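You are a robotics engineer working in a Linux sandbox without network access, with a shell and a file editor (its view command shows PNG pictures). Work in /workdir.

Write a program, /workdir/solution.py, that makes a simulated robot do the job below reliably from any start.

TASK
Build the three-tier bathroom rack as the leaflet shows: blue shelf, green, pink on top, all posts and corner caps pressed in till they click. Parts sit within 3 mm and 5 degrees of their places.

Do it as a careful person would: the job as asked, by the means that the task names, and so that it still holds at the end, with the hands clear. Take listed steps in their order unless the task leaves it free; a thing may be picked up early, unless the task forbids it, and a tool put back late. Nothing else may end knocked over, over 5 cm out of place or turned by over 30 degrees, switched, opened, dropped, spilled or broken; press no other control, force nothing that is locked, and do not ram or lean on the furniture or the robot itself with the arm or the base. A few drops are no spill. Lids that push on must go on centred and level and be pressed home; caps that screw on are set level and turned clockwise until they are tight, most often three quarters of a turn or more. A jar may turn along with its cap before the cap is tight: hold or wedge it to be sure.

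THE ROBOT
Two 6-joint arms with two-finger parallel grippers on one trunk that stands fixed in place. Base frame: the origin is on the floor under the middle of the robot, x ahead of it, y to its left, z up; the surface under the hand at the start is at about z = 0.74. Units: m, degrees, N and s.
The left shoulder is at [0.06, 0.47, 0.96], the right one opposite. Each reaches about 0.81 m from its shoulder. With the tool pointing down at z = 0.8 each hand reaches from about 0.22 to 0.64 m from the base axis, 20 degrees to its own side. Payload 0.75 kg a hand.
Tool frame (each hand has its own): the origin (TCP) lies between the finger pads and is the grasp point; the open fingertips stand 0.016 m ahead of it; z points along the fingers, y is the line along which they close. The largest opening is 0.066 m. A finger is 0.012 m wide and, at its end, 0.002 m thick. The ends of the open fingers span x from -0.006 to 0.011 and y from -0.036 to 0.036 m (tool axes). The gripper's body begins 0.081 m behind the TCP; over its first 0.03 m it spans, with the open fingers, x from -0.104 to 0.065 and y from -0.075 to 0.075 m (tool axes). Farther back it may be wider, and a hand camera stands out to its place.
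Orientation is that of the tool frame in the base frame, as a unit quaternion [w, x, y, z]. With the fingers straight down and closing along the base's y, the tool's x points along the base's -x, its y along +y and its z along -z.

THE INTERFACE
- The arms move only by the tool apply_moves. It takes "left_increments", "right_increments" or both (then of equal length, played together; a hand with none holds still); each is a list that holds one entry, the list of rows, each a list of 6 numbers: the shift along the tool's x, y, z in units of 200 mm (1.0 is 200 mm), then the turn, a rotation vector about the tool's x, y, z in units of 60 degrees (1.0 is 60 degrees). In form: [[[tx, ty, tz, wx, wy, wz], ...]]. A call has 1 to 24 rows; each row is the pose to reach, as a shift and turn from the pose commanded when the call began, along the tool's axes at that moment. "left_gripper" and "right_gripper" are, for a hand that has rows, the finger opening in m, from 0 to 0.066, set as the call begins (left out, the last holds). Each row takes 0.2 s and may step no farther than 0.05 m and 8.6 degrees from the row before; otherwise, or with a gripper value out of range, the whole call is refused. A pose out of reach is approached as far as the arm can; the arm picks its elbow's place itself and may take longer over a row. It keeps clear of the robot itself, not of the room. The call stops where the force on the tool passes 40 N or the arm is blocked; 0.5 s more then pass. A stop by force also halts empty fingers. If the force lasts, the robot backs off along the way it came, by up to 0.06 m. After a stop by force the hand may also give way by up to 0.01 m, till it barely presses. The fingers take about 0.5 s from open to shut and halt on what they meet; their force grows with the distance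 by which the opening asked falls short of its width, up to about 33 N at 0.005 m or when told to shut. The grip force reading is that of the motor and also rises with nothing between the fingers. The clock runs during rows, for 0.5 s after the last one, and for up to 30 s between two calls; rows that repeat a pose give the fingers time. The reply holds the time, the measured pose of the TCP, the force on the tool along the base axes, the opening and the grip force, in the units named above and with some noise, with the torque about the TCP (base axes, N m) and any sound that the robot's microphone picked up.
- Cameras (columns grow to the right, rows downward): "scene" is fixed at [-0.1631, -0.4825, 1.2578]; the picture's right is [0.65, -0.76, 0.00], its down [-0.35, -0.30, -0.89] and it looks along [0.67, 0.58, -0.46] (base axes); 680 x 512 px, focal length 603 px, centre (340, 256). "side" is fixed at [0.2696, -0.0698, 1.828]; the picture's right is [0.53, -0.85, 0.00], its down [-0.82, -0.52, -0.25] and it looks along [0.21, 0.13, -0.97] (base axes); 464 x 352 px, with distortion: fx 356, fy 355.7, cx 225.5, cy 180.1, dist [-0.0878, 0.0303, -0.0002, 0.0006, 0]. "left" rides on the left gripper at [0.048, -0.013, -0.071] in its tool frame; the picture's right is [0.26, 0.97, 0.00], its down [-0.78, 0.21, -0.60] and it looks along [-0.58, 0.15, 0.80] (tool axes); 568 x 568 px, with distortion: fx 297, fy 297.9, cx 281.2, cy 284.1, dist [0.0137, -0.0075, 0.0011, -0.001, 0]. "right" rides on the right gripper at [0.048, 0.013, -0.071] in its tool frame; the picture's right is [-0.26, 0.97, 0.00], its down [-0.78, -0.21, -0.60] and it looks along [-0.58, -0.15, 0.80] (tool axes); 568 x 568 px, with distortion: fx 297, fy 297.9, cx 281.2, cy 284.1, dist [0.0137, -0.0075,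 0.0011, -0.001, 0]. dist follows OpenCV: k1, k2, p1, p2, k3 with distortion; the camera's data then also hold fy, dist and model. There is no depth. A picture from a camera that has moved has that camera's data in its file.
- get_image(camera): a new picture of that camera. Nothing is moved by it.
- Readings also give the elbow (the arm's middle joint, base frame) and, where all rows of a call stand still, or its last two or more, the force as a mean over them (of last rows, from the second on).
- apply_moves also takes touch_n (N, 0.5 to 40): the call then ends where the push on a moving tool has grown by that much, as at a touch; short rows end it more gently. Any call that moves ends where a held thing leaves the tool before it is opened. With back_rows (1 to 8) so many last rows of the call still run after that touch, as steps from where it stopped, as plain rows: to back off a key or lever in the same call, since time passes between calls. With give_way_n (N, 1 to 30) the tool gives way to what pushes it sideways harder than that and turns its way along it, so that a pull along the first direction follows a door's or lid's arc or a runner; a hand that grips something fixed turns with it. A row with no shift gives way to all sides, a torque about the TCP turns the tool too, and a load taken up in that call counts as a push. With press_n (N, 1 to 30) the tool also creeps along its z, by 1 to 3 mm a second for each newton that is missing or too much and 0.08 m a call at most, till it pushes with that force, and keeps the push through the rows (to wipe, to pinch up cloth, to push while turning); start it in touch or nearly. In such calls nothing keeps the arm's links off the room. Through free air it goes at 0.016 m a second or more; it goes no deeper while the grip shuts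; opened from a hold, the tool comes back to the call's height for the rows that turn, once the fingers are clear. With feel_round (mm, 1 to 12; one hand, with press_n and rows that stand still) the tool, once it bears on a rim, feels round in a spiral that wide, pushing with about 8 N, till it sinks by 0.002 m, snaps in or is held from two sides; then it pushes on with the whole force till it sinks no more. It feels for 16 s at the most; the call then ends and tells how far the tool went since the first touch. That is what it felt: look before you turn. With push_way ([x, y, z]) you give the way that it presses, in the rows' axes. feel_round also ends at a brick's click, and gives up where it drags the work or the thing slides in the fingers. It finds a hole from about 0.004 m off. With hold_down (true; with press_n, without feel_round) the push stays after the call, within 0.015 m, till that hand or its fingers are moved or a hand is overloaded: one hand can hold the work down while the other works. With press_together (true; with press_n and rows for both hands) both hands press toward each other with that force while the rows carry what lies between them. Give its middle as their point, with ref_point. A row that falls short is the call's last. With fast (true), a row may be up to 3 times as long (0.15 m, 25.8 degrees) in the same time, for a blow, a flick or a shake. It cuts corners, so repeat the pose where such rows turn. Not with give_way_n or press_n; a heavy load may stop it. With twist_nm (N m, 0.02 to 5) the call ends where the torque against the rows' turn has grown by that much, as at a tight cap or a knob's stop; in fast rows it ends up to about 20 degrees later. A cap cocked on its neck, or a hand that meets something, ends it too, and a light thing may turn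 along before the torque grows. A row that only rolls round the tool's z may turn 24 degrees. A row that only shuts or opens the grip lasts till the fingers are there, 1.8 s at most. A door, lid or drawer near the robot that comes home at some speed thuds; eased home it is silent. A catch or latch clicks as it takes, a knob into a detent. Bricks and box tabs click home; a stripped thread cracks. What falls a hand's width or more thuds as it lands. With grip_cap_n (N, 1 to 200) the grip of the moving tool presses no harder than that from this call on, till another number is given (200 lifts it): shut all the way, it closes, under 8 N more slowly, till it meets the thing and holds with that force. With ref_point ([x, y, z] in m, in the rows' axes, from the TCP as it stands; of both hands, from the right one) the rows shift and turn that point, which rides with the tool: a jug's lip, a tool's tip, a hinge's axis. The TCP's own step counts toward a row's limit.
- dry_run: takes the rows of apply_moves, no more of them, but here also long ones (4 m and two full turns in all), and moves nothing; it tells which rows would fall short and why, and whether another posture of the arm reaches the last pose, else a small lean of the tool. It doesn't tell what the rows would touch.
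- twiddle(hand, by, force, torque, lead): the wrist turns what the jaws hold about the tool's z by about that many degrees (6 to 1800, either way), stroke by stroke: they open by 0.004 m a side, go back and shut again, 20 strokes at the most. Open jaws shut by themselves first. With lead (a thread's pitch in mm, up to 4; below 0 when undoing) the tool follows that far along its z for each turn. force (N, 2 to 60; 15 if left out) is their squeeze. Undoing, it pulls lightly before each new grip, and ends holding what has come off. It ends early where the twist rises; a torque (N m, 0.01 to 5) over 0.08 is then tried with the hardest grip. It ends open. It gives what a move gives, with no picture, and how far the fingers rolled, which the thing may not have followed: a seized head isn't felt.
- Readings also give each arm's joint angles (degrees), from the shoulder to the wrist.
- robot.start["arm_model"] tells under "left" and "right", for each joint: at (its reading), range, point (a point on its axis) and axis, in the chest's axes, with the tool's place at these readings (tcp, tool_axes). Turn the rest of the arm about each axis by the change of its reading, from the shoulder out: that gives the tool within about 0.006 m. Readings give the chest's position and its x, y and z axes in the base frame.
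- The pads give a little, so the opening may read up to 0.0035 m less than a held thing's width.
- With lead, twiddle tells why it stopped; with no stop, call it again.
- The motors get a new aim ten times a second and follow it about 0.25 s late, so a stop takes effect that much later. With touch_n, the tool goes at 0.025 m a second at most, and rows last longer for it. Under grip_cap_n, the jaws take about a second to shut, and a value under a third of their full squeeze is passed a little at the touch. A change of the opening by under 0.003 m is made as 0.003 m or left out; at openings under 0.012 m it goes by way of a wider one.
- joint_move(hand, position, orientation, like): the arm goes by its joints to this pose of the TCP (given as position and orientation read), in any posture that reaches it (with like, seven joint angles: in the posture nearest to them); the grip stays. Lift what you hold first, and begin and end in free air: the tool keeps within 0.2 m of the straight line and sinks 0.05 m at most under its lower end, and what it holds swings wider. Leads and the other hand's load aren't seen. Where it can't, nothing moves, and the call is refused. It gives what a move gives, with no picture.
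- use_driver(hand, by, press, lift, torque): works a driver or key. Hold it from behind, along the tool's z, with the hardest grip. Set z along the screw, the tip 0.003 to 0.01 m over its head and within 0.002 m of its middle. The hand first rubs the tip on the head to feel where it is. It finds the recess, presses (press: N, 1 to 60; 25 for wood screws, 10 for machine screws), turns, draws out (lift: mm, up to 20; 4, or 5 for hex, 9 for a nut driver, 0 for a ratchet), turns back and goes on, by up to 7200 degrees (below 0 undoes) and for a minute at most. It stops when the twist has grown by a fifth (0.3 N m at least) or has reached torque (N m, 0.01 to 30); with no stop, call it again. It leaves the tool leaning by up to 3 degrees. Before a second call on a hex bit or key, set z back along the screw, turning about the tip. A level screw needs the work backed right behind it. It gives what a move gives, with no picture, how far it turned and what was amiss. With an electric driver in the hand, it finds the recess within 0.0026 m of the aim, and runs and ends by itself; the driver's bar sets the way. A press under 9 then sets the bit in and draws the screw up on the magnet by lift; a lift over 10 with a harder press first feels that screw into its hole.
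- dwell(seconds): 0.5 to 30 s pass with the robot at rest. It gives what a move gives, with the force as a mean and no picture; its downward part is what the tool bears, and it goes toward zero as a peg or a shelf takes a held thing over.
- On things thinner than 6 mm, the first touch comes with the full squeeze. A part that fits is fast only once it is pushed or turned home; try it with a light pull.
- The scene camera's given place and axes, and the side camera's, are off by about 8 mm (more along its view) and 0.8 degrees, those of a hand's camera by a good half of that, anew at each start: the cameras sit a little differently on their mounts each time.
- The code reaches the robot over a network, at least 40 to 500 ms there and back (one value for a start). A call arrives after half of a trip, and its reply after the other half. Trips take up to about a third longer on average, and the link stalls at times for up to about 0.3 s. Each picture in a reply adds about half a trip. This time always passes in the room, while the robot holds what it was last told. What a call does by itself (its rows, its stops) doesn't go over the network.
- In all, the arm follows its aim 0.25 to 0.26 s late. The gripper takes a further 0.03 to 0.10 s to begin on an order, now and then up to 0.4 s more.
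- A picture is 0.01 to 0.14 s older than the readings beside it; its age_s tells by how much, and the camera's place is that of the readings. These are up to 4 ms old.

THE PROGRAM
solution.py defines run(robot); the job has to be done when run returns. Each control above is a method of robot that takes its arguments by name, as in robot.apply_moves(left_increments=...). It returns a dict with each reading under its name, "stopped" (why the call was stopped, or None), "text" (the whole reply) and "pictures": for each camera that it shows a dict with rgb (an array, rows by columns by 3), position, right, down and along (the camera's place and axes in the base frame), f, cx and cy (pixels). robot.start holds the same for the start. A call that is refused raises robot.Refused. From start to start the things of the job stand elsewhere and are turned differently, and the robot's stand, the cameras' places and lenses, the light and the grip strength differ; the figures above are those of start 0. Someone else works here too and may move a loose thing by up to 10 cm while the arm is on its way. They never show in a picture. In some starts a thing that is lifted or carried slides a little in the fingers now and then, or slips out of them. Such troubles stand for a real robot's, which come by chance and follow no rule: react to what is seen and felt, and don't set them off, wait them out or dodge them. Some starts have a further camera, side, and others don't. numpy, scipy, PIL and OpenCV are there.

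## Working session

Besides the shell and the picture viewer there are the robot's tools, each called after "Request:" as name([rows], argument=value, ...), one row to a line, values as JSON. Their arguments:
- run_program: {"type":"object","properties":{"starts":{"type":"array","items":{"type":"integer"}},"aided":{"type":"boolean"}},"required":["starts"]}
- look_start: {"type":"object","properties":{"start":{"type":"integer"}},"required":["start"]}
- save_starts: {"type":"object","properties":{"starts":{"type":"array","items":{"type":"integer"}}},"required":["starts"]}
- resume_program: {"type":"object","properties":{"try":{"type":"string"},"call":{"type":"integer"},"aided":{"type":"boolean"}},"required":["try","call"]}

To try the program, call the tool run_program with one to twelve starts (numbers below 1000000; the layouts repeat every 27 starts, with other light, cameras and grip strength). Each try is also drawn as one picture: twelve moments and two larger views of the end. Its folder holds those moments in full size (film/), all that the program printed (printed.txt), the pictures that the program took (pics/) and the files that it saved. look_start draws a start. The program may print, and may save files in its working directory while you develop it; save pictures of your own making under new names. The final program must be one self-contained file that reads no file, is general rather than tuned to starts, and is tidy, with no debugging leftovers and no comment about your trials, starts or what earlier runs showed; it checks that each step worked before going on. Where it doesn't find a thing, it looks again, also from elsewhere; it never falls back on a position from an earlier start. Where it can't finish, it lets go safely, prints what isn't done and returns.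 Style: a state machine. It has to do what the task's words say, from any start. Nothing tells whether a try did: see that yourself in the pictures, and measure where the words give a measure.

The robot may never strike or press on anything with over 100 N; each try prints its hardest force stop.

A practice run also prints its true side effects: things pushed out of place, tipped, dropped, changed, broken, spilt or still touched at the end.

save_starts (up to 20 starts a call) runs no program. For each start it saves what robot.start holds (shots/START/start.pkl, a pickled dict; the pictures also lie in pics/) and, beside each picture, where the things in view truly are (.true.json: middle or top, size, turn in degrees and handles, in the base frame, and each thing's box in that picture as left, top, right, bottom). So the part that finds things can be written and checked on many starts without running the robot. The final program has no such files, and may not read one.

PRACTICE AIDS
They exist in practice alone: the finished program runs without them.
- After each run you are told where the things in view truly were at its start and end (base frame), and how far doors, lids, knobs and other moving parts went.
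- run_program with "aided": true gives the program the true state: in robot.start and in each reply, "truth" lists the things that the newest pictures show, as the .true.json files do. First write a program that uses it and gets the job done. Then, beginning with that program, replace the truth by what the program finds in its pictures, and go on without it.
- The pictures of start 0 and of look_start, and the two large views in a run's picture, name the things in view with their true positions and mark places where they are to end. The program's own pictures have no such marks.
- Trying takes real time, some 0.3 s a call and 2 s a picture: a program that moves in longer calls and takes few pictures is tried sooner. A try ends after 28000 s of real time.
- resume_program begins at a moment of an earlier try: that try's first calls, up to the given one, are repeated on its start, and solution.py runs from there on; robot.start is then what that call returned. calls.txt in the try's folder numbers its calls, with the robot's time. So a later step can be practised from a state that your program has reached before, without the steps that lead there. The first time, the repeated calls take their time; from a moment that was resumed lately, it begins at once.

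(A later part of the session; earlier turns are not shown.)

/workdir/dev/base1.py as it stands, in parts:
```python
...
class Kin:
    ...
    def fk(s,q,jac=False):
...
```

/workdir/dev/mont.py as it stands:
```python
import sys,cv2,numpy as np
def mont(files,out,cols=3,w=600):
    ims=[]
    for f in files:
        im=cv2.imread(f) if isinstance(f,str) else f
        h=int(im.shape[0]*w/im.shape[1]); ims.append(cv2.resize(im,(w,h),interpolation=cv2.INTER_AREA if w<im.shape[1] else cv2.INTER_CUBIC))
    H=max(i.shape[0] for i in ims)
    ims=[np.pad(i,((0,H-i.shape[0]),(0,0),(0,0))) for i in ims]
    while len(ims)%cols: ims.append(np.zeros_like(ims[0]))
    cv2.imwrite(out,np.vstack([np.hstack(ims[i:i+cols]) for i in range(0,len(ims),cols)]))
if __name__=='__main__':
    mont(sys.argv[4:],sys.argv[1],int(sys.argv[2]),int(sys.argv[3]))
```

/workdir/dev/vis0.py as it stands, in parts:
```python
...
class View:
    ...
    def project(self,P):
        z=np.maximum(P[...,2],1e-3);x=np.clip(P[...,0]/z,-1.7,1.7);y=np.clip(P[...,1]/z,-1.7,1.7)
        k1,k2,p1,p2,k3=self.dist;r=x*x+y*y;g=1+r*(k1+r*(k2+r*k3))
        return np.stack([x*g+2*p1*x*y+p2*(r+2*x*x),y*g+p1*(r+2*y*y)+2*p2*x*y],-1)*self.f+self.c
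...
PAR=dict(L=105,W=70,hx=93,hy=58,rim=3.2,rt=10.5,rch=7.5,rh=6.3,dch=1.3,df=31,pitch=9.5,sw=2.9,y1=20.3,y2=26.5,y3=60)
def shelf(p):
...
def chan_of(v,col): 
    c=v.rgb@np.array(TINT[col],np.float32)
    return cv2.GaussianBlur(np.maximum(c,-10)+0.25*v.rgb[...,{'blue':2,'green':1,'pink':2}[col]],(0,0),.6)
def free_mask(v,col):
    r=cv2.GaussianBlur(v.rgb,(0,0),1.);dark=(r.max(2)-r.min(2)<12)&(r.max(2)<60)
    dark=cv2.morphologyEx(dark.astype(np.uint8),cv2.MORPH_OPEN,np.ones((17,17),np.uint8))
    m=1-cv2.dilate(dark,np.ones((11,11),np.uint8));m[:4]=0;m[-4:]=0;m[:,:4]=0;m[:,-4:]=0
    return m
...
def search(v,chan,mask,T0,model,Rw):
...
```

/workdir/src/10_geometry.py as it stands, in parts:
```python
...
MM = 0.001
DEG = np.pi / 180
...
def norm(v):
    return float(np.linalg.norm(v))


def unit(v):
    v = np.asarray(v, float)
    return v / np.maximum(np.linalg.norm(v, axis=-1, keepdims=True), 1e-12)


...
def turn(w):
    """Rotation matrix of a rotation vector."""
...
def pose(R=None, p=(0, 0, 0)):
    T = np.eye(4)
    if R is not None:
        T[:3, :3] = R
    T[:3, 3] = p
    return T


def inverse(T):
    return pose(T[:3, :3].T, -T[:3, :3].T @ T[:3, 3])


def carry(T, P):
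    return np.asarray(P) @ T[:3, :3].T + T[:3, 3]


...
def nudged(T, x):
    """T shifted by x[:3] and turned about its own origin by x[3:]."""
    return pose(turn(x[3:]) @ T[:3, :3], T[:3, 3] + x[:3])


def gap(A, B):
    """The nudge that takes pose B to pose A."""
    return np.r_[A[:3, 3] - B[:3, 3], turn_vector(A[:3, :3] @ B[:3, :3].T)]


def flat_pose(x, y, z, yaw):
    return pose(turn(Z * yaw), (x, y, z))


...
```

```bash
cd /workdir; grep -n -A1 "jm" runs/007_start26/printed.txt | cut -c1-300; head -1 runs/007_start26/printed.txt; grep -v pic runs/007_start26/printed.txt | sed -n 68,115p | cut -c1-200; cat > dev/errfit.py <<'E'
import sys,pickle;sys.path.insert(0,'dev')
from vis0 import *
from mont import mont
np.set_printoptions(suppress=True,linewidth=200)
PAR.update(L=105.4,W=70.5,hx=94,hy=59,rim=3.5,rt=10.8,rch=6.2,rh=6.1,dch=.7,df=29.85,pitch=9.585,sw=2.75,y1=20.1,y2=26.6,y3=59.2)
L=pickle.load(open(sys.argv[1],'rb'))
W={t['name'].split()[0]:flat_pose(*t['centre'][:2],t['foot_top_z'][1],t['yaw']*DEG) for t in L[0]['truth'] if 'shelf' in t['name']}
M=shelf(PAR);k=M[3]!=3;M=tuple(a[k] for a in M);out=[];corr={}
for i,r in enumerate(L):
    if i==0 or not r['pictures']: continue
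    h=r['h'];v=View(r['pictures'][h])
    for col in W:
        T0=inverse(v.T@corr.get(h,np.eye(4)))@W[col];uv=v.project(T0[:3,3])
        if T0[2,3]<.05 or norm(T0[:3,3])>.5 or (uv<30).any() or (uv>538).any(): continue
        c=chan_of(v,col);m=free_mask(v,col)
        T,sc,n=search(v,c,m,T0,M,None)
        g=gap(W[col]@inverse(T),v.T);ok=n>200 and sc/n>.5
        print(i,h,col,round(sc),n,(g[:3]*1000).round(1),(g[3:]/DEG).round(2),'' if ok else 'BAD',flush=True)
        if ok: corr[h]=inverse(v.T)@W[col]@inverse(T);out.append(dict(i=i,h=h,col=col,T=T,cam=v.T,q=r['q'],qc=r['qc'],n=n,sc=sc))
pickle.dump((out,W,L[0]['arm_model']),open(sys.argv[2],'wb'))
E
time python3 dev/errfit.py runs/007_start26/log.pkl v/err26.pkl | tail -100
```

```text
68:54 jm left t 89.4 p [0.3989 0.1993 0.8817] q [38.5  22.72 93.45  0.29 65.62  0.19] c-q [-0.05 -2.45  0.08 -0.29  0.63 -0.25] F [ 8.6 -8.4 -2.4] w 0.0659  
69-55  left t 90.4 p [0.398  0.2003 0.8816] q [38.5  22.63 93.61  0.2  65.79  0.2 ] c-q [-0.05 -2.36 -0.09 -0.2   0.46 -0.25] F [ 9.4 -7.6 -2.7] w 0.0659  
70:55 jm left t 91.1 p [0.3977 0.2008 0.8818] q [38.48 22.61 93.63  0.21 65.91  0.11] c-q [-0.19 -2.07 -0.53 -0.21  0.5  -0.16] F [ 2.5 -3.7 -4. ] w 0.0659  
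71-56  right t 92.9 p [ 0.3521 -0.4486  0.9973] q [  4.08 -10.41 113.67   0.2   77.79   3.79] c-q [-0.14 -1.17  0.63 -0.19 -0.46  0.1 ] F [8.1 1.1 2.7] w 0.0659  
{'stopped': None, 'text': 'left hand would fall short: row 2 (row 2: joint 5 at its end (1 is at the shoulder); short by 0.271 m and 0.0 degrees; no clear posture reaches the last pose from here)', 'left hand would fall short': 'row 2 (row 2: joint 5 at its end (1 is at the shoulder); short by 0.271 m and 0.0 degrees; no clear posture reaches the last pose from here)', 'truth': [{'name': 'blue shelf', 'centre': [0.421, 0.115, 0.761], 'size': [0.21, 0.14, 0.042], 'yaw': -7.0, 'tilt': 0, 'foot_top_z': [0.74, 0.782]}, {'name': 'green shelf', 'centre': [0.347, 0.35, 0.757], 'size': [0.21, 0.14, 0.034], 'yaw': -91.0, 'tilt': 0, 'foot_top_z': [0.74, 0.774]}, {'name': 'pink shelf', 'centre': [0.65, 0.398, 0.757], 'size': [0.21, 0.14, 0.034], 'yaw': 147.0, 'tilt': 0, 'foot_top_z': [0.74, 0.774]}, {'name': 'rack post', 'centre': [0.606, -0.132, 0.795], 'size': [0.018, 0.018, 0.094], 'yaw': 86.0, 'tilt': 0, 'foot_top_z': [0.748, 0.842]}, {'name': 'rack post', 'centre': [0.602, -0.184, 0.795], 'size': [0.018, 0.018, 0.094], 'yaw': 86.0, 'tilt': 0, 'foot_top_z': [0.748, 0.842]}, {'name': 'rack post', 'centre': [0.598, -0.235, 0.795], 'size': [0.018, 0.018, 0.094], 'yaw': 86.0, 'tilt': 0, 'foot_top_z': [0.748, 0.842]}, {'name': 'rack post', 'centre': [0.594, -0.287, 0.795], 'size': [0.018, 0.018, 0.094], 'yaw': 86.0, 'tilt': 0, 'foot_top_z': [0.748, 0.842]}, {'name': 'rack post', 'centre': [0.548, -0.127, 0.795], 'size': [0.018, 0.018, 0.094], 'yaw': 86.0, 'tilt': 0, 'foot_top_z': [0.748, 0.842]}, {'name': 'rack post', 'centre': [0.544, -0.179, 0.795], 'size': [0.018, 0.018, 0.094], 'yaw': 86.0, 'tilt': 0, 'foot_top_z': [0.748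, 0.842]}, {'name': 'rack post', 'centre': [0.54, -0.231, 0.795], 'size': [0.018, 0.018, 0.094], 'yaw': 86.0, 'tilt': 0, 'foot_top_z': [0.748, 0.842]}, {'name': 'rack post', 'centre': [0.536, -0.283, 0.795], 'size': [0.018, 0.018, 0.094], 'yaw': 86.0, 'tilt': 0, 'foot_top_z': [0.748, 0.842]}, {'name': 'corner cap', 'centre': [0.317, -0.01, 0.751], 'size': [0.022, 0.022, 0.032], 'yaw': 4.0, 'tilt': 90, 'foot_top_z': [0.74, 0.762]}, {'name': 'corner cap', 'centre': [0.594, -0.072, 0.751], 'size': [0.022, 0.022, 0.032], 'yaw': 2.0, 'tilt': 90, 'foot_top_z': [0.74, 0.762]}, {'name': 'corner cap', 'centre': [0.562, -0.356, 0.751], 'size': [0.022, 0.022, 0.032], 'yaw': -117.0, 'tilt': 90, 'foot_top_z': [0.74, 0.762]}, {'name': 'corner cap', 'centre': [0.33, -0.229, 0.751], 'size': [0.022, 0.022, 0.032], 'yaw': 142.0, 'tilt': 90, 'foot_top_z': [0.74, 0.762]}, {'name': 'post stand', 'centre': [0.542, -0.205, 0.751], 'size': [0.2, 0.16, 0.022], 'yaw': -94.0, 'tilt': 0, 'foot_top_z': [0.74, 0.762]}], 'pictures': {}}
55  left t 90.4 p [0.398  0.2003 0.8816] q [38.5  22.63 93.61  0.2  65.79  0.2 ] c-q [-0.05 -2.36 -0.09 -0.2   0.46 -0.25] F [ 9.4 -7.6 -2.7] w 0.0659  
55 jm left t 91.1 p [0.3977 0.2008 0.8818] q [38.48 22.61 93.63  0.21 65.91  0.11] c-q [-0.19 -2.07 -0.53 -0.21  0.5  -0.16] F [ 2.5 -3.7 -4. ] w 0.0659  
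56  right t 92.9 p [ 0.3521 -0.4486  0.9973] q [  4.08 -10.41 113.67   0.2   77.79   3.79] c-q [-0.14 -1.17  0.63 -0.19 -0.46  0.1 ] F [8.1 1.1 2.7] w 0.0659  
57  left t 95.3 p [0.4351 0.2239 0.9931] q [ 27.     9.89  92.3   15.59  65.92 -64.11] c-q [-0.06 -2.5  -0.55  0.11 -0.05 -0.16] F [ 0.4 -1.4 -6. ] w 0.0659  
59  left t 97.8 p [0.523  0.4375 0.9395] q [ -2.68   9.93 105.99  23.91  41.8  -61.6 ] c-q [-0.05 -1.94 -0.34 -0.11 -0.14  0.29] F [10.6  0.6 -0.1] w 0.0659  
61  left t 101.9 p [0.2708 0.2317 1.0626] q [ 46.13 -11.2  102.1    3.82  84.    87.5 ] c-q [ 0.19 -1.67 -0.91 -0.08  0.26  0.17] F [ 0.2  0.6 -5.8] w 0.0659  
63  left t 104.2 p [0.3744 0.4127 0.9982] q [  7.32 -11.67 115.31   5.22  67.78  90.5 ] c-q [-0.5  -1.56 -0.05 -0.02  0.06 -0.21] F [ 9.7 -2.1  2.5] w 0.0659  
65  left t 109.0 p [0.36   0.2945 1.0577] q [ 26.61  -9.09 101.51   6.6   77.3  -45.  ] c-q [ 0.2   0.01 -0.98  0.07  0.17 -0.47] F [-8.6  5.  -4.9] w 0.0659  
66  left t 110.9 p [0.3488 0.2643 1.0722] q [ 31.69  -8.1   97.78   6.8   79.6  -79.19] c-q [ 0.12  0.06 -0.94  0.24  0.28 -0.23] F [-4.7  3.  -3.4] w 0.0659  
68  left t 114.6 p [0.3241 0.3897 0.9149] q [ 15.47 -12.36 132.92   2.52  52.68   2.62] c-q [-0.22 -1.52  0.13  0.02 -0.33  0.28] F [ 9.  -2.4 -0.5] w 0.0659  
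70  left t 117.1 p [0.3621 0.1968 1.0276] q [ 48.27  -3.04 102.92 -14.41  61.18  -7.6 ] c-q [ 0.16 -0.06 -0.8  -0.48  0.03 -0.18] F [-6.   6.7 -4. ] w 0.0659  
72  left t 120.0 p [0.4474 0.1181 0.968 ] q [ 42.15  49.9   29.3    0.29 112.1  -64.1 ] c-q [-0.09 -0.37 -0.81  0.07  0.17 -0.33] F [-17.3  15.   -5.1] w 0.0659  
74  left t 124.8 p [0.5413 0.304  0.9783] q [21.18 22.61 75.27 -5.78 70.27 66.91] c-q [-0.15 -2.61  0.22 -0.19 -0.34  0.4 ] F [13.6 -6.5  1.9] w 0.0659  
75  left t 127.1 p [0.5349 0.378  0.9841] q [ 13.62  12.11  91.6   -7.78  55.68 112.91] c-q [ 0.05 -2.45  0.34 -0.42 -0.57  0.52] F [12.8 -3.3  0.8] w 0.0659  
77  left t 131.8 p [0.3539 0.111  1.013 ] q [52.12  8.   91.21 -3.79 61.22  4.9 ] c-q [-0.04 -2.16 -0.91  0.22  0.32 -0.48] F [ 2.1 -1.5 -5.2] w 0.0659  
79  left t 134.9 p [0.3337 0.3099 1.0506] q [ 30.33 -10.82 103.9   -0.    82.51  56.59] c-q [-0.27 -1.68  0.26  0.17 -0.07  0.19] F [ 9.1 -5.4  3.4] w 0.0659  
81  left t 137.4 p [0.5292 0.4318 1.0531] q [  4.53  24.92  56.3    0.3  100.58  -4.01] c-q [-0.1   0.09 -1.28 -0.04  0.44 -0.05] F [-16.3   1.5  -7.1] w 0.0659  
83  left t 140.6 p [0.4076 0.0896 0.9702] q [48.47 24.2  74.18 -2.4  69.79 49.31] c-q [ 0.3  -1.21  0.1  -0.25 -0.24  0.48] F [ 5.2 -5.4  3.8] w 0.0659  
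85  left t 145.3 p [0.3076 0.3441 1.0105] q [  25.31  -21.09  121.53    2.41   69.41 -127.79] c-q [ 0.03 -1.48  0.14 -0.07 -0.08 -0.41] F [ 7.7 -3.8  2.1] w 0.0659  
86  left t 146.2 p [0.3074 0.3442 1.0104] q [  25.32  -21.12  121.58    2.4    69.4  -127.81] c-q [ 0.03 -1.45  0.08 -0.06 -0.07 -0.39] F [ 7.8 -3.2  1. ] w 0.0659  
88  left t 151.0 p [0.364  0.2642 0.9516] q [ 45.3   -6.51 124.37 -30.59  44.49  56.81] c-q [ 0.02 -0.08  0.04 -0.19 -0.4   0.2 ] F [0.2 1.3 3.6] w 0.0659  
89  left t 153.6 p [0.3575 0.2033 0.9263] q [ 52.98  -0.22 125.2  -43.    34.3  130.2 ] c-q [ 0.32  0.02  0.31 -1.04 -0.31  0.9 ] F [ 0.7 -2.   5.2] w 0.0659  
91  left t 157.9 p [0.3717 0.199  1.008 ] q [ 33.61  -6.1  113.49  22.12  44.9  -24.49] c-q [-0.2  -1.74 -1.24  0.22  0.45 -0.19] F [-0.9 -0.6 -6.1] w 0.0659  
93  left t 161.4 p [0.3341 0.0695 1.012 ] q [ 53.88  41.97  36.38   4.8  117.19  70.09] c-q [ 0.08 -0.01 -1.29  0.01  0.53  0.2 ] F [-12.1  17.4  -7.3] w 0.0659  
95  left t 166.1 p [0.3233 0.2479 1.0232] q [ 42.95   8.63  87.89  -4.98 100.37 -78.5 ] c-q [-0.13 -2.15  0.33 -0.08 -0.22 -0.16] F [ 8.1 -8.2  1.8] w 0.0659  
97  left t 169.9 p [0.3704 0.4563 0.9884] q [  5.33  -0.07 104.8   -4.38  86.59 -13.62] c-q [ 0.04 -1.91  0.    0.03  0.03  0.41] F [10.7 -1.5  1.7] w 0.0659  
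99  left t 172.0 p [0.5345 0.4518 1.0531] q [ 0.39 18.87 66.09  4.3  88.61 -5.91] c-q [-0.19 -0.48 -0.69  0.15  0.29  0.01] F [-13.6   0.3  -6.3] w 0.0659  
101  left t 176.1 p [0.3644 0.1561 0.9956] q [ 46.44  16.28  80.61  -1.28  83.61 -77.61] c-q [ 0.03 -2.16 -0.16 -0.2   0.06 -0.41] F [ 9.2 -9.9  2. ] w 0.0659  
103  left t 180.2 p [0.2789 0.2582 1.0516] q [ 31.08 -24.39 120.39  22.3   64.5    8.61] c-q [-0.22 -1.42  0.21  0.17 -0.35  0.05] F [ 6.7 -5.2  4.1] w 0.0659  
105  left t 182.7 p [0.4492 0.1782 0.9392] q [35.13 19.9  87.09  4.81 61.18 14.71] c-q [ 0.03 -0.02 -1.23  0.02  0.15 -0.04] F [-8.5  7.2 -0.2] w 0.0659  
107  left t 185.2 p [0.5529 0.2955 1.0692] q [ 19.21  40.7   25.69   0.81 111.59  36.6 ] c-q [-0.29  0.29 -2.02 -0.09  0.84 -0.11] F [-17.7   6.  -10.8] w 0.0659  
109  left t 188.1 p [0.2805 0.2741 1.0788] q [ 47.4  -19.66 107.73  -8.61  80.79 108.39] c-q [ 0.09 -1.33 -0.05 -0.1  -0.13  0.02] F [ 6.6 -5.7  4.5] w 0.0659  
111  left t 192.6 p [0.4034 0.1705 0.9201] q [ 41.36  25.91  80.48  -0.62  78.48 -25.79] c-q [-0.25  0.01 -0.95 -0.02 -0.18 -0.38] F [-9.8  7.5 -0.8] w 0.0659  
113  left t 197.1 p [0.3118 0.2698 0.9436] q [ 43.92 -10.03 125.66 -11.1   52.2  106.1 ] c-q [-0.12 -1.75  0.18  0.14 -0.28 -0.13] F [ 6.8 -6.6  0.3] w 0.0659  
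115  left t 199.8 p [0.496  0.413  1.0385] q [  3.36  -2.08 101.68  11.48  52.48  97.59] c-q [-0.22  0.18 -1.17 -0.01  0.02 -0.27] F [-8.4  0.2 -2.7] w 0.0659  
117  left t 204.3 p [0.3103 0.2174 1.0592] q [ 46.24 -13.02 106.46  -1.89  67.39  17.19] c-q [-0.   -1.57 -0.18 -0.01  0.15 -0.21] F [ 4.8 -5.4  0.9] w 0.0659  
119  left t 206.8 p [0.3619 0.4035 0.9482] q [  4.4  -12.41 127.44  15.5   53.93 -32.3 ] c-q [-0.59 -0.23 -0.22  0.3   0.07 -0.69] F [ 3.3 -0.8  3.7] w 0.0659  
121  left t 209.5 p [0.4113 0.1494 1.0265] q [44.9  16.3  75.42 -6.1  78.52 26.41] c-q [-0.05 -0.32 -0.79 -0.22  0.09  0.34] F [-9.1  9.4 -4.7] w 0.0659  
123  left t 212.8 p [0.3538 0.4772 0.9978] q [ -2.54  -8.28 111.47   1.69  80.86 -31.28] c-q [ 0.13 -1.74  0.14 -0.01  0.23  0.07] F [9.7 0.7 1.6] w 0.0659  
125  left t 216.3 p [0.2695 0.283  1.0079] q [ 42.81 -11.31 112.6   -1.49  82.42  83.11] c-q [ 0.44 -1.32 -0.11 -0.21  0.07  0.53] F [ 6.6 -5.3  1. ] w 0.0659  
127  left t 221.0 p [0.2877 0.3252 0.9314] q [ 23.06 -21.98 140.58  18.18  44.97 -91.7 ] c-q [-0.54 -1.06  0.13  0.53 -0.32 -1.13] F [ 7.7 -4.5  0.5] w 0.0659  
128  left t 222.8 p [0.2919 0.3423 0.9195] q [  18.77  -24.08  146.1    22.31   37.59 -127.48] c-q [-0.39 -1.04  0.25  0.48 -0.51 -0.65] F [ 7.3 -3.7  0.6] w 0.0659  
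130  left t 227.6 p [0.3188 0.2854 0.9688] q [ 31.34  -8.68 118.     7.31  64.98  44.2 ] c-q [ 0.09  0.2  -1.12 -0.06  0.45  0.49] F [-7.6  5.  -2.9] w 0.0659  
131  left t 230.4 p [0.3311 0.2635 0.9914] q [ 37.02  -1.19 104.7    0.51  77.7  122.2 ] c-q [ 0.29  0.21 -1.07 -0.26  0.5   0.25] F [-8.2  5.9 -3.9] w 0.0659  
133  left t 232.1 p [0.3728 0.1665 1.0007] q [ 46.68   9.49  89.91  -5.8   71.61 120.1 ] c-q [ 0.12 -0.02 -0.97  0.07 -0.31 -0.23] F [-7.   8.6 -2.5] w 0.0659  
135  left t 235.8 p [0.3563 0.2745 0.9133] q [37.17 16.62 98.62 -6.71 82.41 21.02] c-q [-0.18 -0.08 -0.01 -0.1   0.43 -0.27] F [ 0.4 -0.6  2.2] w 0.0659  
137  left t 238.1 p [0.3165 0.3639 0.9808] q [ 24.52  -8.7  115.5   -2.91  79.91 -30.72] c-q [-0.1  -1.81  0.15  0.05  0.03 -0.53] F [ 9.  -3.8  2. ] w 0.0659  
139  left t 240.4 p [0.3    0.3962 0.9507] q [  4.   -31.8  145.46  23.69  45.07 -73.11] c-q [-0.93 -1.05  0.19  1.23 -0.08 -1.77] F [ 8.1 -1.2  1.4] w 0.0659  
69 left pink 365 660 [ 4.6 -0.4 -2.9] [ 3.56 -1.52 -0.38] 
71 left blue 521 711 [ 1.8 -8.5  0.9] [ 1.13 -3.57  0.66] 
71 left pink 281 408 [ 2.7 -8.1  0.7] [ 1.22 -3.54  0.77] 
73 left blue 575 749 [-7.4 -9.6 -1.9] [ 3.   -3.87  2.39] 
76 left pink 314 722 [-10.8 -18.4  -3.5] [ 2.84 -1.39  0.69] BAD
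78 left blue 391 542 [-1.2 -9.5 -2.5] [ 1.56 -3.46  0.96] 
80 left green 557 744 [ 2.9 -2.1 -4.7] [ 3.64 -2.53  1.88] 
82 left pink 512 686 [ 0.9 -5.5 -4.1] [ 4.72 -1.19  2.4 ] 
84 left blue 436 621 [-1.9 -7.5 -5.6] [ 2.37 -3.42  1.11] 
87 left blue 276 680 [  2.9 -40.2  -0.8] [ 1.35 -0.89  0.09] BAD
87 left green 555 711 [-1.2 -5.9  2.2] [ 3.01 -2.01  1.16] 
90 left green 195 249 [-2.4 -9.3  0.1] [ 0.18 -2.62 -0.99] 
90 left pink 347 624 [-0.8 -7.8 -0.7] [ 0.25 -2.38 -1.15] 
92 left blue 398 545 [ 0.7 -6.6 -1.9] [ 2.38 -1.33  0.12] 
94 left blue 465 667 [ -5.5  -7.3 -10.1] [ 3.44 -4.55  2.35] 
94 left green 318 553 [-3.4 -6.3 -8.4] [ 3.13 -4.35  2.66] 
96 left blue 344 435 [-1.6 -5.7  0.7] [ 2.67 -4.22  0.93] 
96 left green 507 626 [-3.2 -8.7  0.8] [ 3.16 -4.47  1.35] 
98 left green 409 518 [ 1.3 -2.1 -1.9] [ 5.06 -1.64  0.8 ] 
98 left pink 515 753 [ 3.3 -1.  -2.5] [ 5.07 -1.56  0.51] 
100 left pink 540 725 [ 1.2 -4.7 -4.1] [ 4.33 -0.69  2.23] 
102 left blue 614 798 [-3.5 -8.6  0.3] [ 2.14 -3.69  1.12] 
104 left blue 498 773 [ 1.5 -4.1 -4. ] [ 3.46 -1.44  1.09] 
104 left green 453 568 [ 0.4 -4.8 -5.7] [ 3.39 -1.66  1.46] 
106 left blue 333 451 [-0.1 -7.9 -4.8] [ 3.16 -2.44  0.54] 
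106 left pink 113 152 [ 0.3 -5.6 -4.4] [ 2.83 -2.45  0.6 ] BAD
108 left pink 552 779 [ 0.  -5.8 -6.4] [ 3.89 -1.82  3.46] 
110 left green 306 795 [-9.4 -0.1  0.6] [ 1.72 -2.44  2.32] BAD
112 left blue 498 686 [-1.2 -8.8 -3. ] [ 3.02 -3.7   0.44] 
114 left green 344 688 [  0.2 -10.2 -10.7] [ 3.7  -2.92  0.06] BAD
114 left pink 81 325 [-8.6 12.2 56. ] [-7.19  4.08  0.12] BAD
116 left green 256 323 [ -3.  -35.1  -4.7] [ 3.2  -0.02  0.92] 
116 left pink 571 789 [-1.3 -4.2 -5.6] [2.87 0.15 0.72] 
118 left blue 544 791 [ 2.4 -6.9 -1.9] [ 2.13 -3.16  1.35] 
120 left blue 106 457 [-123.2 -205.1  335.2] [ 43.06 -13.14   3.27] BAD
120 left green 412 539 [ 0.8 -3.8 -1.5] [ 3.82 -0.54  0.33] 
120 left pink 301 522 [ 3.7 -2.  -4.4] [ 3.74 -0.6  -0.05] 
122 left blue 350 487 [ 0.4 -8.4 -3.8] [ 2.48 -3.58  1.62] 
122 left pink 368 527 [ 1.7 -5.9 -3.8] [ 2.25 -3.53  1.71] 
124 left green 463 579 [ 0.1 -1.8 -0.8] [ 4.85 -0.81  1.09] 
124 left pink 427 754 [ 3.  -1.5 -1.4] [ 4.93 -0.62  0.86] 
126 left green 287 754 [-29.    4.   -3.3] [ 2.29 -4.36  1.1 ] BAD
129 left blue 176 645 [13.8 44.   7.8] [-7.7   1.83 -2.61] BAD
129 left green 355 451 [-1.8 -8.1  0.7] [ 2.28 -0.9  -0.48] 
132 left green 577 796 [-0.4 -1.3 -3.9] [ 3.22 -2.64  1.1 ] 
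134 left blue 422 563 [-1.2 -4.5 -3.3] [ 2.22 -2.88  0.98] 
134 left green 372 594 [-0.4 -4.4 -3.9] [ 2.24 -2.95  1.37] 
136 left green 593 789 [ 1.4 -4.2 -5.1] [ 3.66 -4.02 -0.07] 
136 left pink 353 531 [ 2.3 -2.3 -6.1] [ 3.62 -4.   -0.36] 
138 left blue 242 650 [  7.7 -40.8   1.8] [ 3.03 -1.57 -0.6 ] BAD
138 left green 565 740 [ 1.7 -4.9 -0.9] [ 4.04 -3.05  0.78] 
138 left pink 62 109 [8.5 6.6 0.3] [ 2.49 -2.53  0.33] BAD
140 left blue 238 460 [ 2.9 -3.3  2.5] [ 3.06 -0.17 -0.31] 
140 left green 489 633 [ 0.1 -4.2  0.8] [ 2.95 -0.3   0.24] 
140 left pink 332 599 [ 2.5 -2.8  0.6] [ 2.88 -0.17 -0.04] 
142 left pink 273 743 [-13.  -52.8 -13.5] [ 7.72 -1.9   3.15] BAD
144 left blue 161 280 [ 2.9 -0.3  1.2] [ 4.88 -0.44  0.15] 
144 left green 475 606 [ 1.  -0.7 -0.1] [ 4.77 -0.52  0.54] 
144 left pink 411 659 [ 3.7 -0.2 -0.3] [ 4.95 -0.5   0.19] 
146 left blue 352 483 [ 0.7 -5.7  2. ] [ 4.58 -2.72  0.98] 
146 left green 551 737 [-2.4 -4.7  1.2] [ 4.39 -2.96  1.5 ] 
148 left green 343 693 [ -1.5 -41.1  -3.9] [6.03 1.07 1.05] BAD
148 left pink 209 604 [-9.3 -3.7  3. ] [ 3.28  2.72 -2.19] BAD
150 left green 162 726 [ 2.8 -9.9 17.5] [-1.52  8.59 -1.29] BAD
150 left pink 135 593 [-16.4  12.7  69.9] [-11.16   6.79   0.92] BAD
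152 left blue 275 395 [ 3.  -4.3 -0.8] [ 4.03 -1.85 -0.01] 
152 left green 516 678 [ 1.5 -4.9 -0.8] [ 4.13 -1.95  0.34] 
152 left pink 111 183 [ 3.4 -2.3 -1.4] [ 3.88 -1.83 -0.02] BAD
156 right blue 519 738 [-2.9 -1.4 -2.5] [ 0.85 -0.86 -1.99] 
158 right blue 502 730 [-5.6  4.4 -5.4] [ 1.36 -0.79 -1.53] 
158 right green 305 434 [-3.9  6.  -4.7] [ 1.07 -0.78 -1.29] 
160 right blue 513 791 [-5.6  7.9 -4.5] [ 0.3  -0.81 -2.22] 
164 right blue 383 532 [-3.6  8.2 -1.8] [ 0.03 -0.27 -2.08] 
166 right blue 514 742 [-7.5  3.4 -3.1] [ 0.   -0.37 -2.33] 
168 right blue 539 793 [-4.6 10.5 -2.3] [-0.32  0.06 -2.11] 
168 right green 529 768 [-1.   7.7 -1.8] [-0.05  0.35 -1.57] 
170 right blue 479 704 [-6.6  6.2 -2.6] [ 0.25 -0.1  -2.02] 
170 right green 404 733 [-4.1  6.  -2.5] [ 0.19 -0.04 -1.63] 
172 right blue 483 741 [-7.4  2.3 -4.6] [ 0.62 -1.17 -2.1 ] 
174 right blue 308 453 [-2.4 -0.5 -3.3] [ 0.67 -0.28 -1.95] 
177 right blue 464 716 [-7.4  5.  -4.1] [-0.16 -1.13 -2.35] 
179 right blue 433 702 [-7.1  3.4 -4.8] [ 0.62 -1.13 -1.93] 
181 right blue 472 700 [-4.8  2.8 -5.4] [ 1.54 -0.74 -1.28] 
181 right green 125 362 [ 76.    4.9 -56.6] [ 7.29 14.29  0.18] BAD
183 right blue 507 743 [-5.8  6.2 -3.1] [ 0.07 -0.4  -2.14] 
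185 right blue 451 669 [-5.3  7.8 -1.8] [ 0.98  0.05 -1.39] 
187 right blue 510 708 [-3.2  7.6 -2.1] [ 1.06 -0.13 -1.38] 
189 right blue 503 740 [-7.2  5.  -3.7] [ 0.62 -0.39 -1.91] 
189 right green 262 536 [-4.8  6.2 -3.7] [ 0.42 -0.45 -1.5 ] BAD
191 right blue 427 616 [-3.   9.4 -0.4] [ 0.88 -0.16 -1.62] 
193 right blue 505 741 [-5.9  4.1 -5. ] [ 1.42 -0.59 -1.52] 
195 right blue 351 482 [-6.5  1.3 -4.2] [ 0.3  -0.33 -2.34] 
195 right green 360 688 [-4.9  4.1 -5.6] [ 0.23 -0.31 -1.95] 
197 right blue 514 742 [-4.9  0.  -3.6] [ 1.34 -0.96 -1.65] 
199 right blue 515 732 [-7.4  3.1 -3.8] [ 0.37 -0.41 -2.1 ] 
199 right green 254 548 [-5.4  3.9 -4.4] [ 0.34 -0.43 -1.74] BAD
201 right blue 533 751 [-6.6  6.  -4.1] [ 1.   -0.18 -1.58] 
201 right green 375 601 [-4.4  5.5 -3.5] [ 0.9  -0.04 -1.26] 
203 right blue 459 723 [-3.9  7.4 -3.2] [ 0.36 -0.49 -1.95] 
205 right blue 529 744 [-6.3  0.5 -3.5] [ 0.36 -1.04 -2.15] 
real	0m53.677s
user	0m53.699s
sys	0m0.108s
```

```bash
cd /workdir; cat > dev/errfit2.py <<'E'
import sys,pickle;sys.path.insert(0,'dev')
from base1 import *
from scipy.optimize import least_squares
obs,W,am=pickle.load(open(sys.argv[1],'rb'))
L=pickle.load(open(sys.argv[2],'rb'))
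K={h:Kin(am[h],np.array([0,0,.96])) for h in am}
cols=list(W)
def grav(k,q):
    # torque-like features: moment about each axis of point masses further out
    T=np.eye(4);A=[];P=[];Ts=[]
    for i in range(6):
        A.append(T[:3,:3]@k.ax[i]);P.append(carry(T,k.pt[i]))
        D=turn(k.ax[i]*(q[i]-k.at[i]));T=T@pose(D,k.pt[i]-D@k.pt[i])
    T=T@k.T0
    ms=[(1,.8,(P[1]+P[2])/2),(2,.75,(P[2]+P[4])/2),(4,.2,carry(T,[0,0,-.16])),(5,.6,carry(T,[-.01,0,-.10]))]
    return np.array([sum(m*9.81*A[i]@np.cross(c-P[i],-Z) for j,m,c in ms if j>=i) for i in range(6)])
for h in K:
    o=[x for x in obs if x['h']==h and x['n']>350 and x['i']!=116]
    for x in o:
        x['g']=grav(K[h],x['q']);x['he']=inverse(K[h].fk(x['q']))@x['cam'];j=x['i']-1
        x['dq']=np.sign(x['q']-L[j]['q0'])
    he=np.array([gap(x['he'],o[0]['he']) for x in o]);print(h,'he scatter',he.std(0)*1000,'g',np.array([x['g'] for x in o]).mean(0),np.array([x['g'] for x in o]).std(0))
    def model(feats,geo=False):
        def res(p,full=False):
            out=[]
            k=K[h]
            if geo:
                import copy;k=copy.deepcopy(k);g=p[-36:].reshape(6,6);k.ax=unit(k.ax+g[:,:3]*DEG);k.pt=k.pt+g[:,3:]*MM
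            for x in o:
                dq=sum(p[15+6*j:21+6*j]*f(x) for j,f in enumerate(feats))*DEG
                Tt=k.fk(x['q']+dq)@x['he']@nudged(np.eye(4),np.r_[p[:3]*MM,p[3:6]*DEG])
                c=cols.index(x['col']);Wc=nudged(W[x['col']],np.r_[p[6+3*c:8+3*c]*MM,0,0,0,p[8+3*c]*DEG])
                e=gap(Tt@x['T'],Wc);out.append(np.r_[e[:3]/MM,e[3:]/DEG])
            out=np.array(out)
            if full:return out
            return np.r_[(out*[1,1,1,5,5,5]).ravel(),p[6:15]/.4,p[:3]/4,p[3:6]/.5,p[15:]/3]
        s=least_squares(res,np.zeros(15+6*len(feats)+36*geo),loss='soft_l1');r=res(s.x,True)
        print('  rms',np.sqrt((r**2).mean(0)).round(2),'he',s.x[:6].round(1),'obj',s.x[6:15].round(1));print(s.x[15:].reshape(-1,6).round(2));return r
    one=lambda x:np.ones(6)
    model([one]);model([one,lambda x:x['g']]);model([one,lambda x:x['g'],lambda x:np.tanh(x['g']/.03)]);model([one,lambda x:x['g'],lambda x:x['dq']])
    r=model([one,lambda x:x['g'],lambda x:np.tanh(x['g']/.03),lambda x:x['dq']])
    r=model([one,lambda x:x['g'],lambda x:np.tanh(x['g']/.03),lambda x:x['dq'],lambda x:x['q'],lambda x:np.cos(x['q'])])
E
python3 dev/errfit2.py v/err26.pkl runs/007_start26/log.pkl
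cat > dev/tau.py <<'E'
import sys,pickle;sys.path.insert(0,'dev')
from base1 import *
L=pickle.load(open(sys.argv[1],'rb'));k=Kin(L[0]['arm_model']['left'],np.array([0,0,.96]))
for lo,hi in((2,17),(19,35),(36,53)):
  E=[];Tq=[]
  for r in L[lo:hi]:
    if r.get('tag')!='id':continue
    T,Jm=k.fk(r['q'],True);Tq.append(Jm.T@np.r_[r['left_contact_force'],r['left_moment']]);E.append((r['qc']-r['q'])/DEG)
  E=np.array(E);Tq=np.array(Tq)
  for j in range(6):
    a=np.polyfit(E[:,j],Tq[:,j],1);print(j,'Nm/deg',a[0].round(3),'zero at',(-a[1]/a[0]).round(2),'res',np.std(Tq[:,j]-np.polyval(a,E[:,j])).round(3),'tau range',Tq[:,j].min().round(2),Tq[:,j].max().round(2))
E
python3 dev/tau.py runs/007_start26/log.pkl
```

```text
left he scatter [0.2358 0.2487 0.1327 0.4521 0.4387 0.4778] g [ 0.      4.5792  3.3835 -0.0268  0.0654  0.002 ] [0.     1.7797 0.1959 0.1064 0.1447 0.011 ]
  rms [0.45 0.35 0.53 0.14 0.12 0.05] he [ 0.5  0.   3.9 -0.3  0.4  0.1] obj [ 0.7  0.  -0.3  2.3  0.3 -0.7  1.5 -2.8 -0.4]
[[ 1.94  0.4  -0.62 -4.31 -0.16  3.21]]
  rms [0.41 0.38 0.48 0.14 0.11 0.05] he [ 0.6  0.1  4.  -0.3  0.4  0.1] obj [ 0.1  0.3 -0.3  1.6  0.5 -0.7  0.8 -2.9 -0.4]
[[ 1.99  0.1  -0.28 -4.33 -0.16  3.28]
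 [-0.    0.03 -0.05  0.4  -0.02 -0.74]]
  rms [0.41 0.38 0.49 0.14 0.11 0.05] he [ 0.6  0.1  4.  -0.3  0.4  0.1] obj [ 0.1  0.3 -0.3  1.6  0.5 -0.7  0.8 -2.8 -0.4]
[[ 1.99  0.05 -0.14 -4.34 -0.16  3.27]
 [-0.    0.03 -0.05  0.31 -0.08  0.02]
 [-0.    0.05 -0.14  0.01  0.01 -0.04]]
  rms [0.41 0.37 0.49 0.14 0.11 0.05] he [ 0.6  0.   4.1 -0.3  0.3  0.1] obj [ 0.1  0.3 -0.3  1.6  0.6 -0.7  0.7 -2.7 -0.4]
[[ 1.98  0.07 -0.22 -4.34 -0.15  3.28]
 [-0.    0.03 -0.07  0.29  0.01 -0.59]
 [ 0.01 -0.   -0.01 -0.02 -0.    0.  ]]
  rms [0.41 0.36 0.49 0.14 0.11 0.05] he [ 0.6  0.1  4.  -0.3  0.3  0.1] obj [ 0.1  0.3 -0.3  1.5  0.6 -0.7  0.7 -2.6 -0.4]
[[ 1.98  0.03 -0.11 -4.34 -0.16  3.28]
 [ 0.    0.03 -0.07  0.19 -0.04  0.06]
 [ 0.    0.03 -0.11  0.01  0.01 -0.04]
 [ 0.01 -0.   -0.   -0.02 -0.    0.  ]]
  rms [0.35 0.33 0.49 0.13 0.11 0.06] he [ 0.5 -0.1  4.2 -0.3  0.4  0.1] obj [-0.   0.6 -0.3  1.6  0.9 -0.7  0.6 -2.  -0.3]
[[ 1.88  0.11 -0.19 -4.28  0.11  3.26]
 [ 0.   -0.06  0.01 -0.87 -0.23 -0.05]
 [-0.    0.11 -0.19  0.04  0.01 -0.06]
 [-0.   -0.   -0.   -0.02 -0.   -0.01]
 [ 0.13  0.46 -0.03 -0.48 -0.18  0.02]
 [-0.    0.26  0.1  -0.07 -0.03  0.02]]
right he scatter [0.2239 0.273  0.1478 0.3472 0.5631 0.4789] g [ 0.      6.9525  3.6768  0.0077  0.2665 -0.0028] [0.     0.9893 0.1281 0.1647 0.0641 0.0181]
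  rms [0.39 0.46 0.55 0.08 0.1  0.05] he [ 2.5 -3.7  0.8  0.1 -0.4 -0.2] obj [ 0.6  0.4  0.4 -0.1 -0.1  0.  -0.  -0.  -0. ]
[[ 0.41 -0.05  0.19 -0.67 -1.    2.01]]
  rms [0.38 0.43 0.44 0.09 0.09 0.05] he [ 2.6 -3.8  1.3  0.1 -0.4 -0.2] obj [ 0.5  0.2  0.4 -0.2 -0.2  0.   0.   0.  -0. ]
[[ 0.41 -0.42  0.26 -0.67 -1.06  2.01]
 [ 0.    0.03  0.02 -0.03  0.03 -0.35]]
  rms [0.39 0.43 0.44 0.09 0.09 0.05] he [ 2.6 -3.8  1.3  0.1 -0.4 -0.2] obj [ 0.5  0.2  0.4 -0.2 -0.2  0.   0.   0.   0. ]
[[ 0.41 -0.21  0.13 -0.68 -0.53  2.01]
 [ 0.    0.03  0.02  0.09  0.04 -0.1 ]
 [ 0.   -0.21  0.13 -0.02 -0.53 -0.01]]
  rms [0.35 0.42 0.43 0.08 0.09 0.05] he [ 2.5 -3.7  1.1  0.1 -0.4 -0.2] obj [ 0.5  0.2  0.4 -0.2 -0.3  0.   0.   0.  -0. ]
[[ 0.43 -0.32  0.46 -0.69 -1.13  2.04]
 [-0.    0.02 -0.03 -0.04  0.15 -0.66]
 [-0.02 -0.01 -0.03 -0.    0.01  0.01]]
  rms [0.36 0.42 0.42 0.08 0.09 0.05] he [ 2.4 -3.7  1.1  0.1 -0.4 -0.2] obj [ 0.5  0.2  0.4 -0.2 -0.3  0.  -0.  -0.   0. ]
[[ 0.43 -0.16  0.23 -0.7  -0.56  2.04]
 [ 0.    0.02 -0.03  0.08  0.16 -0.08]
 [ 0.   -0.16  0.23 -0.02 -0.57 -0.03]
 [-0.02 -0.01 -0.03 -0.    0.01  0.02]]
  rms [0.33 0.41 0.41 0.08 0.08 0.05] he [ 2.4 -3.7  1.   0.1 -0.4 -0.2] obj [ 0.5  0.3  0.4 -0.2 -0.2  0.   0.  -0.   0. ]
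[[ 0.4   0.04  0.39 -0.24 -0.7   2.02]
 [-0.    0.07 -0.07 -0.27  0.41 -0.07]
 [ 0.    0.04  0.39 -0.02 -0.7  -0.  ]
 [-0.02 -0.02 -0.04  0.    0.01  0.01]
 [ 0.01 -0.36 -0.11 -0.2   0.16 -0.01]
 [ 0.06 -0.57 -0.25 -0.48  0.05  0.05]]
0 Nm/deg -1.315 zero at -0.04 res 0.151 tau range -0.63 0.19
1 Nm/deg -1.114 zero at -0.06 res 1.176 tau range -2.23 2.25
2 Nm/deg -3.678 zero at -0.09 res 0.988 tau range -3.62 3.33
3 Nm/deg -0.374 zero at -0.59 res 0.094 tau range -0.27 0.14
4 Nm/deg -0.587 zero at -0.51 res 1.207 tau range -2.56 1.7
5 Nm/deg -0.046 zero at 0.12 res 0.029 tau range -0.06 0.04
0 Nm/deg -0.192 zero at 0.65 res 0.162 tau range -0.3 0.29
1 Nm/deg -0.491 zero at 0.25 res 0.7 tau range -0.95 1.55
2 Nm/deg -3.492 zero at -0.27 res 1.222 tau range -3.2 3.01
3 Nm/deg -0.097 zero at -0.82 res 0.122 tau range -0.21 0.23
4 Nm/deg -1.654 zero at -0.19 res 1.037 tau range -2.04 1.79
5 Nm/deg -0.057 zero at 0.64 res 0.021 tau range -0.07 0.04
0 Nm/deg -1.715 zero at 0.01 res 0.317 tau range -0.61 0.81
1 Nm/deg -0.066 zero at -2.15 res 1.483 tau range -1.99 1.88
2 Nm/deg -5.205 zero at -0.1 res 1.813 tau range -3.84 4.04
3 Nm/deg -0.145 zero at -0.39 res 0.112 tau range -0.22 0.15
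4 Nm/deg -0.66 zero at -0.11 res 1.854 tau range -2.47 2.73
5 Nm/deg -0.018 zero at 0.48 res 0.036 tau range -0.07 0.07
```

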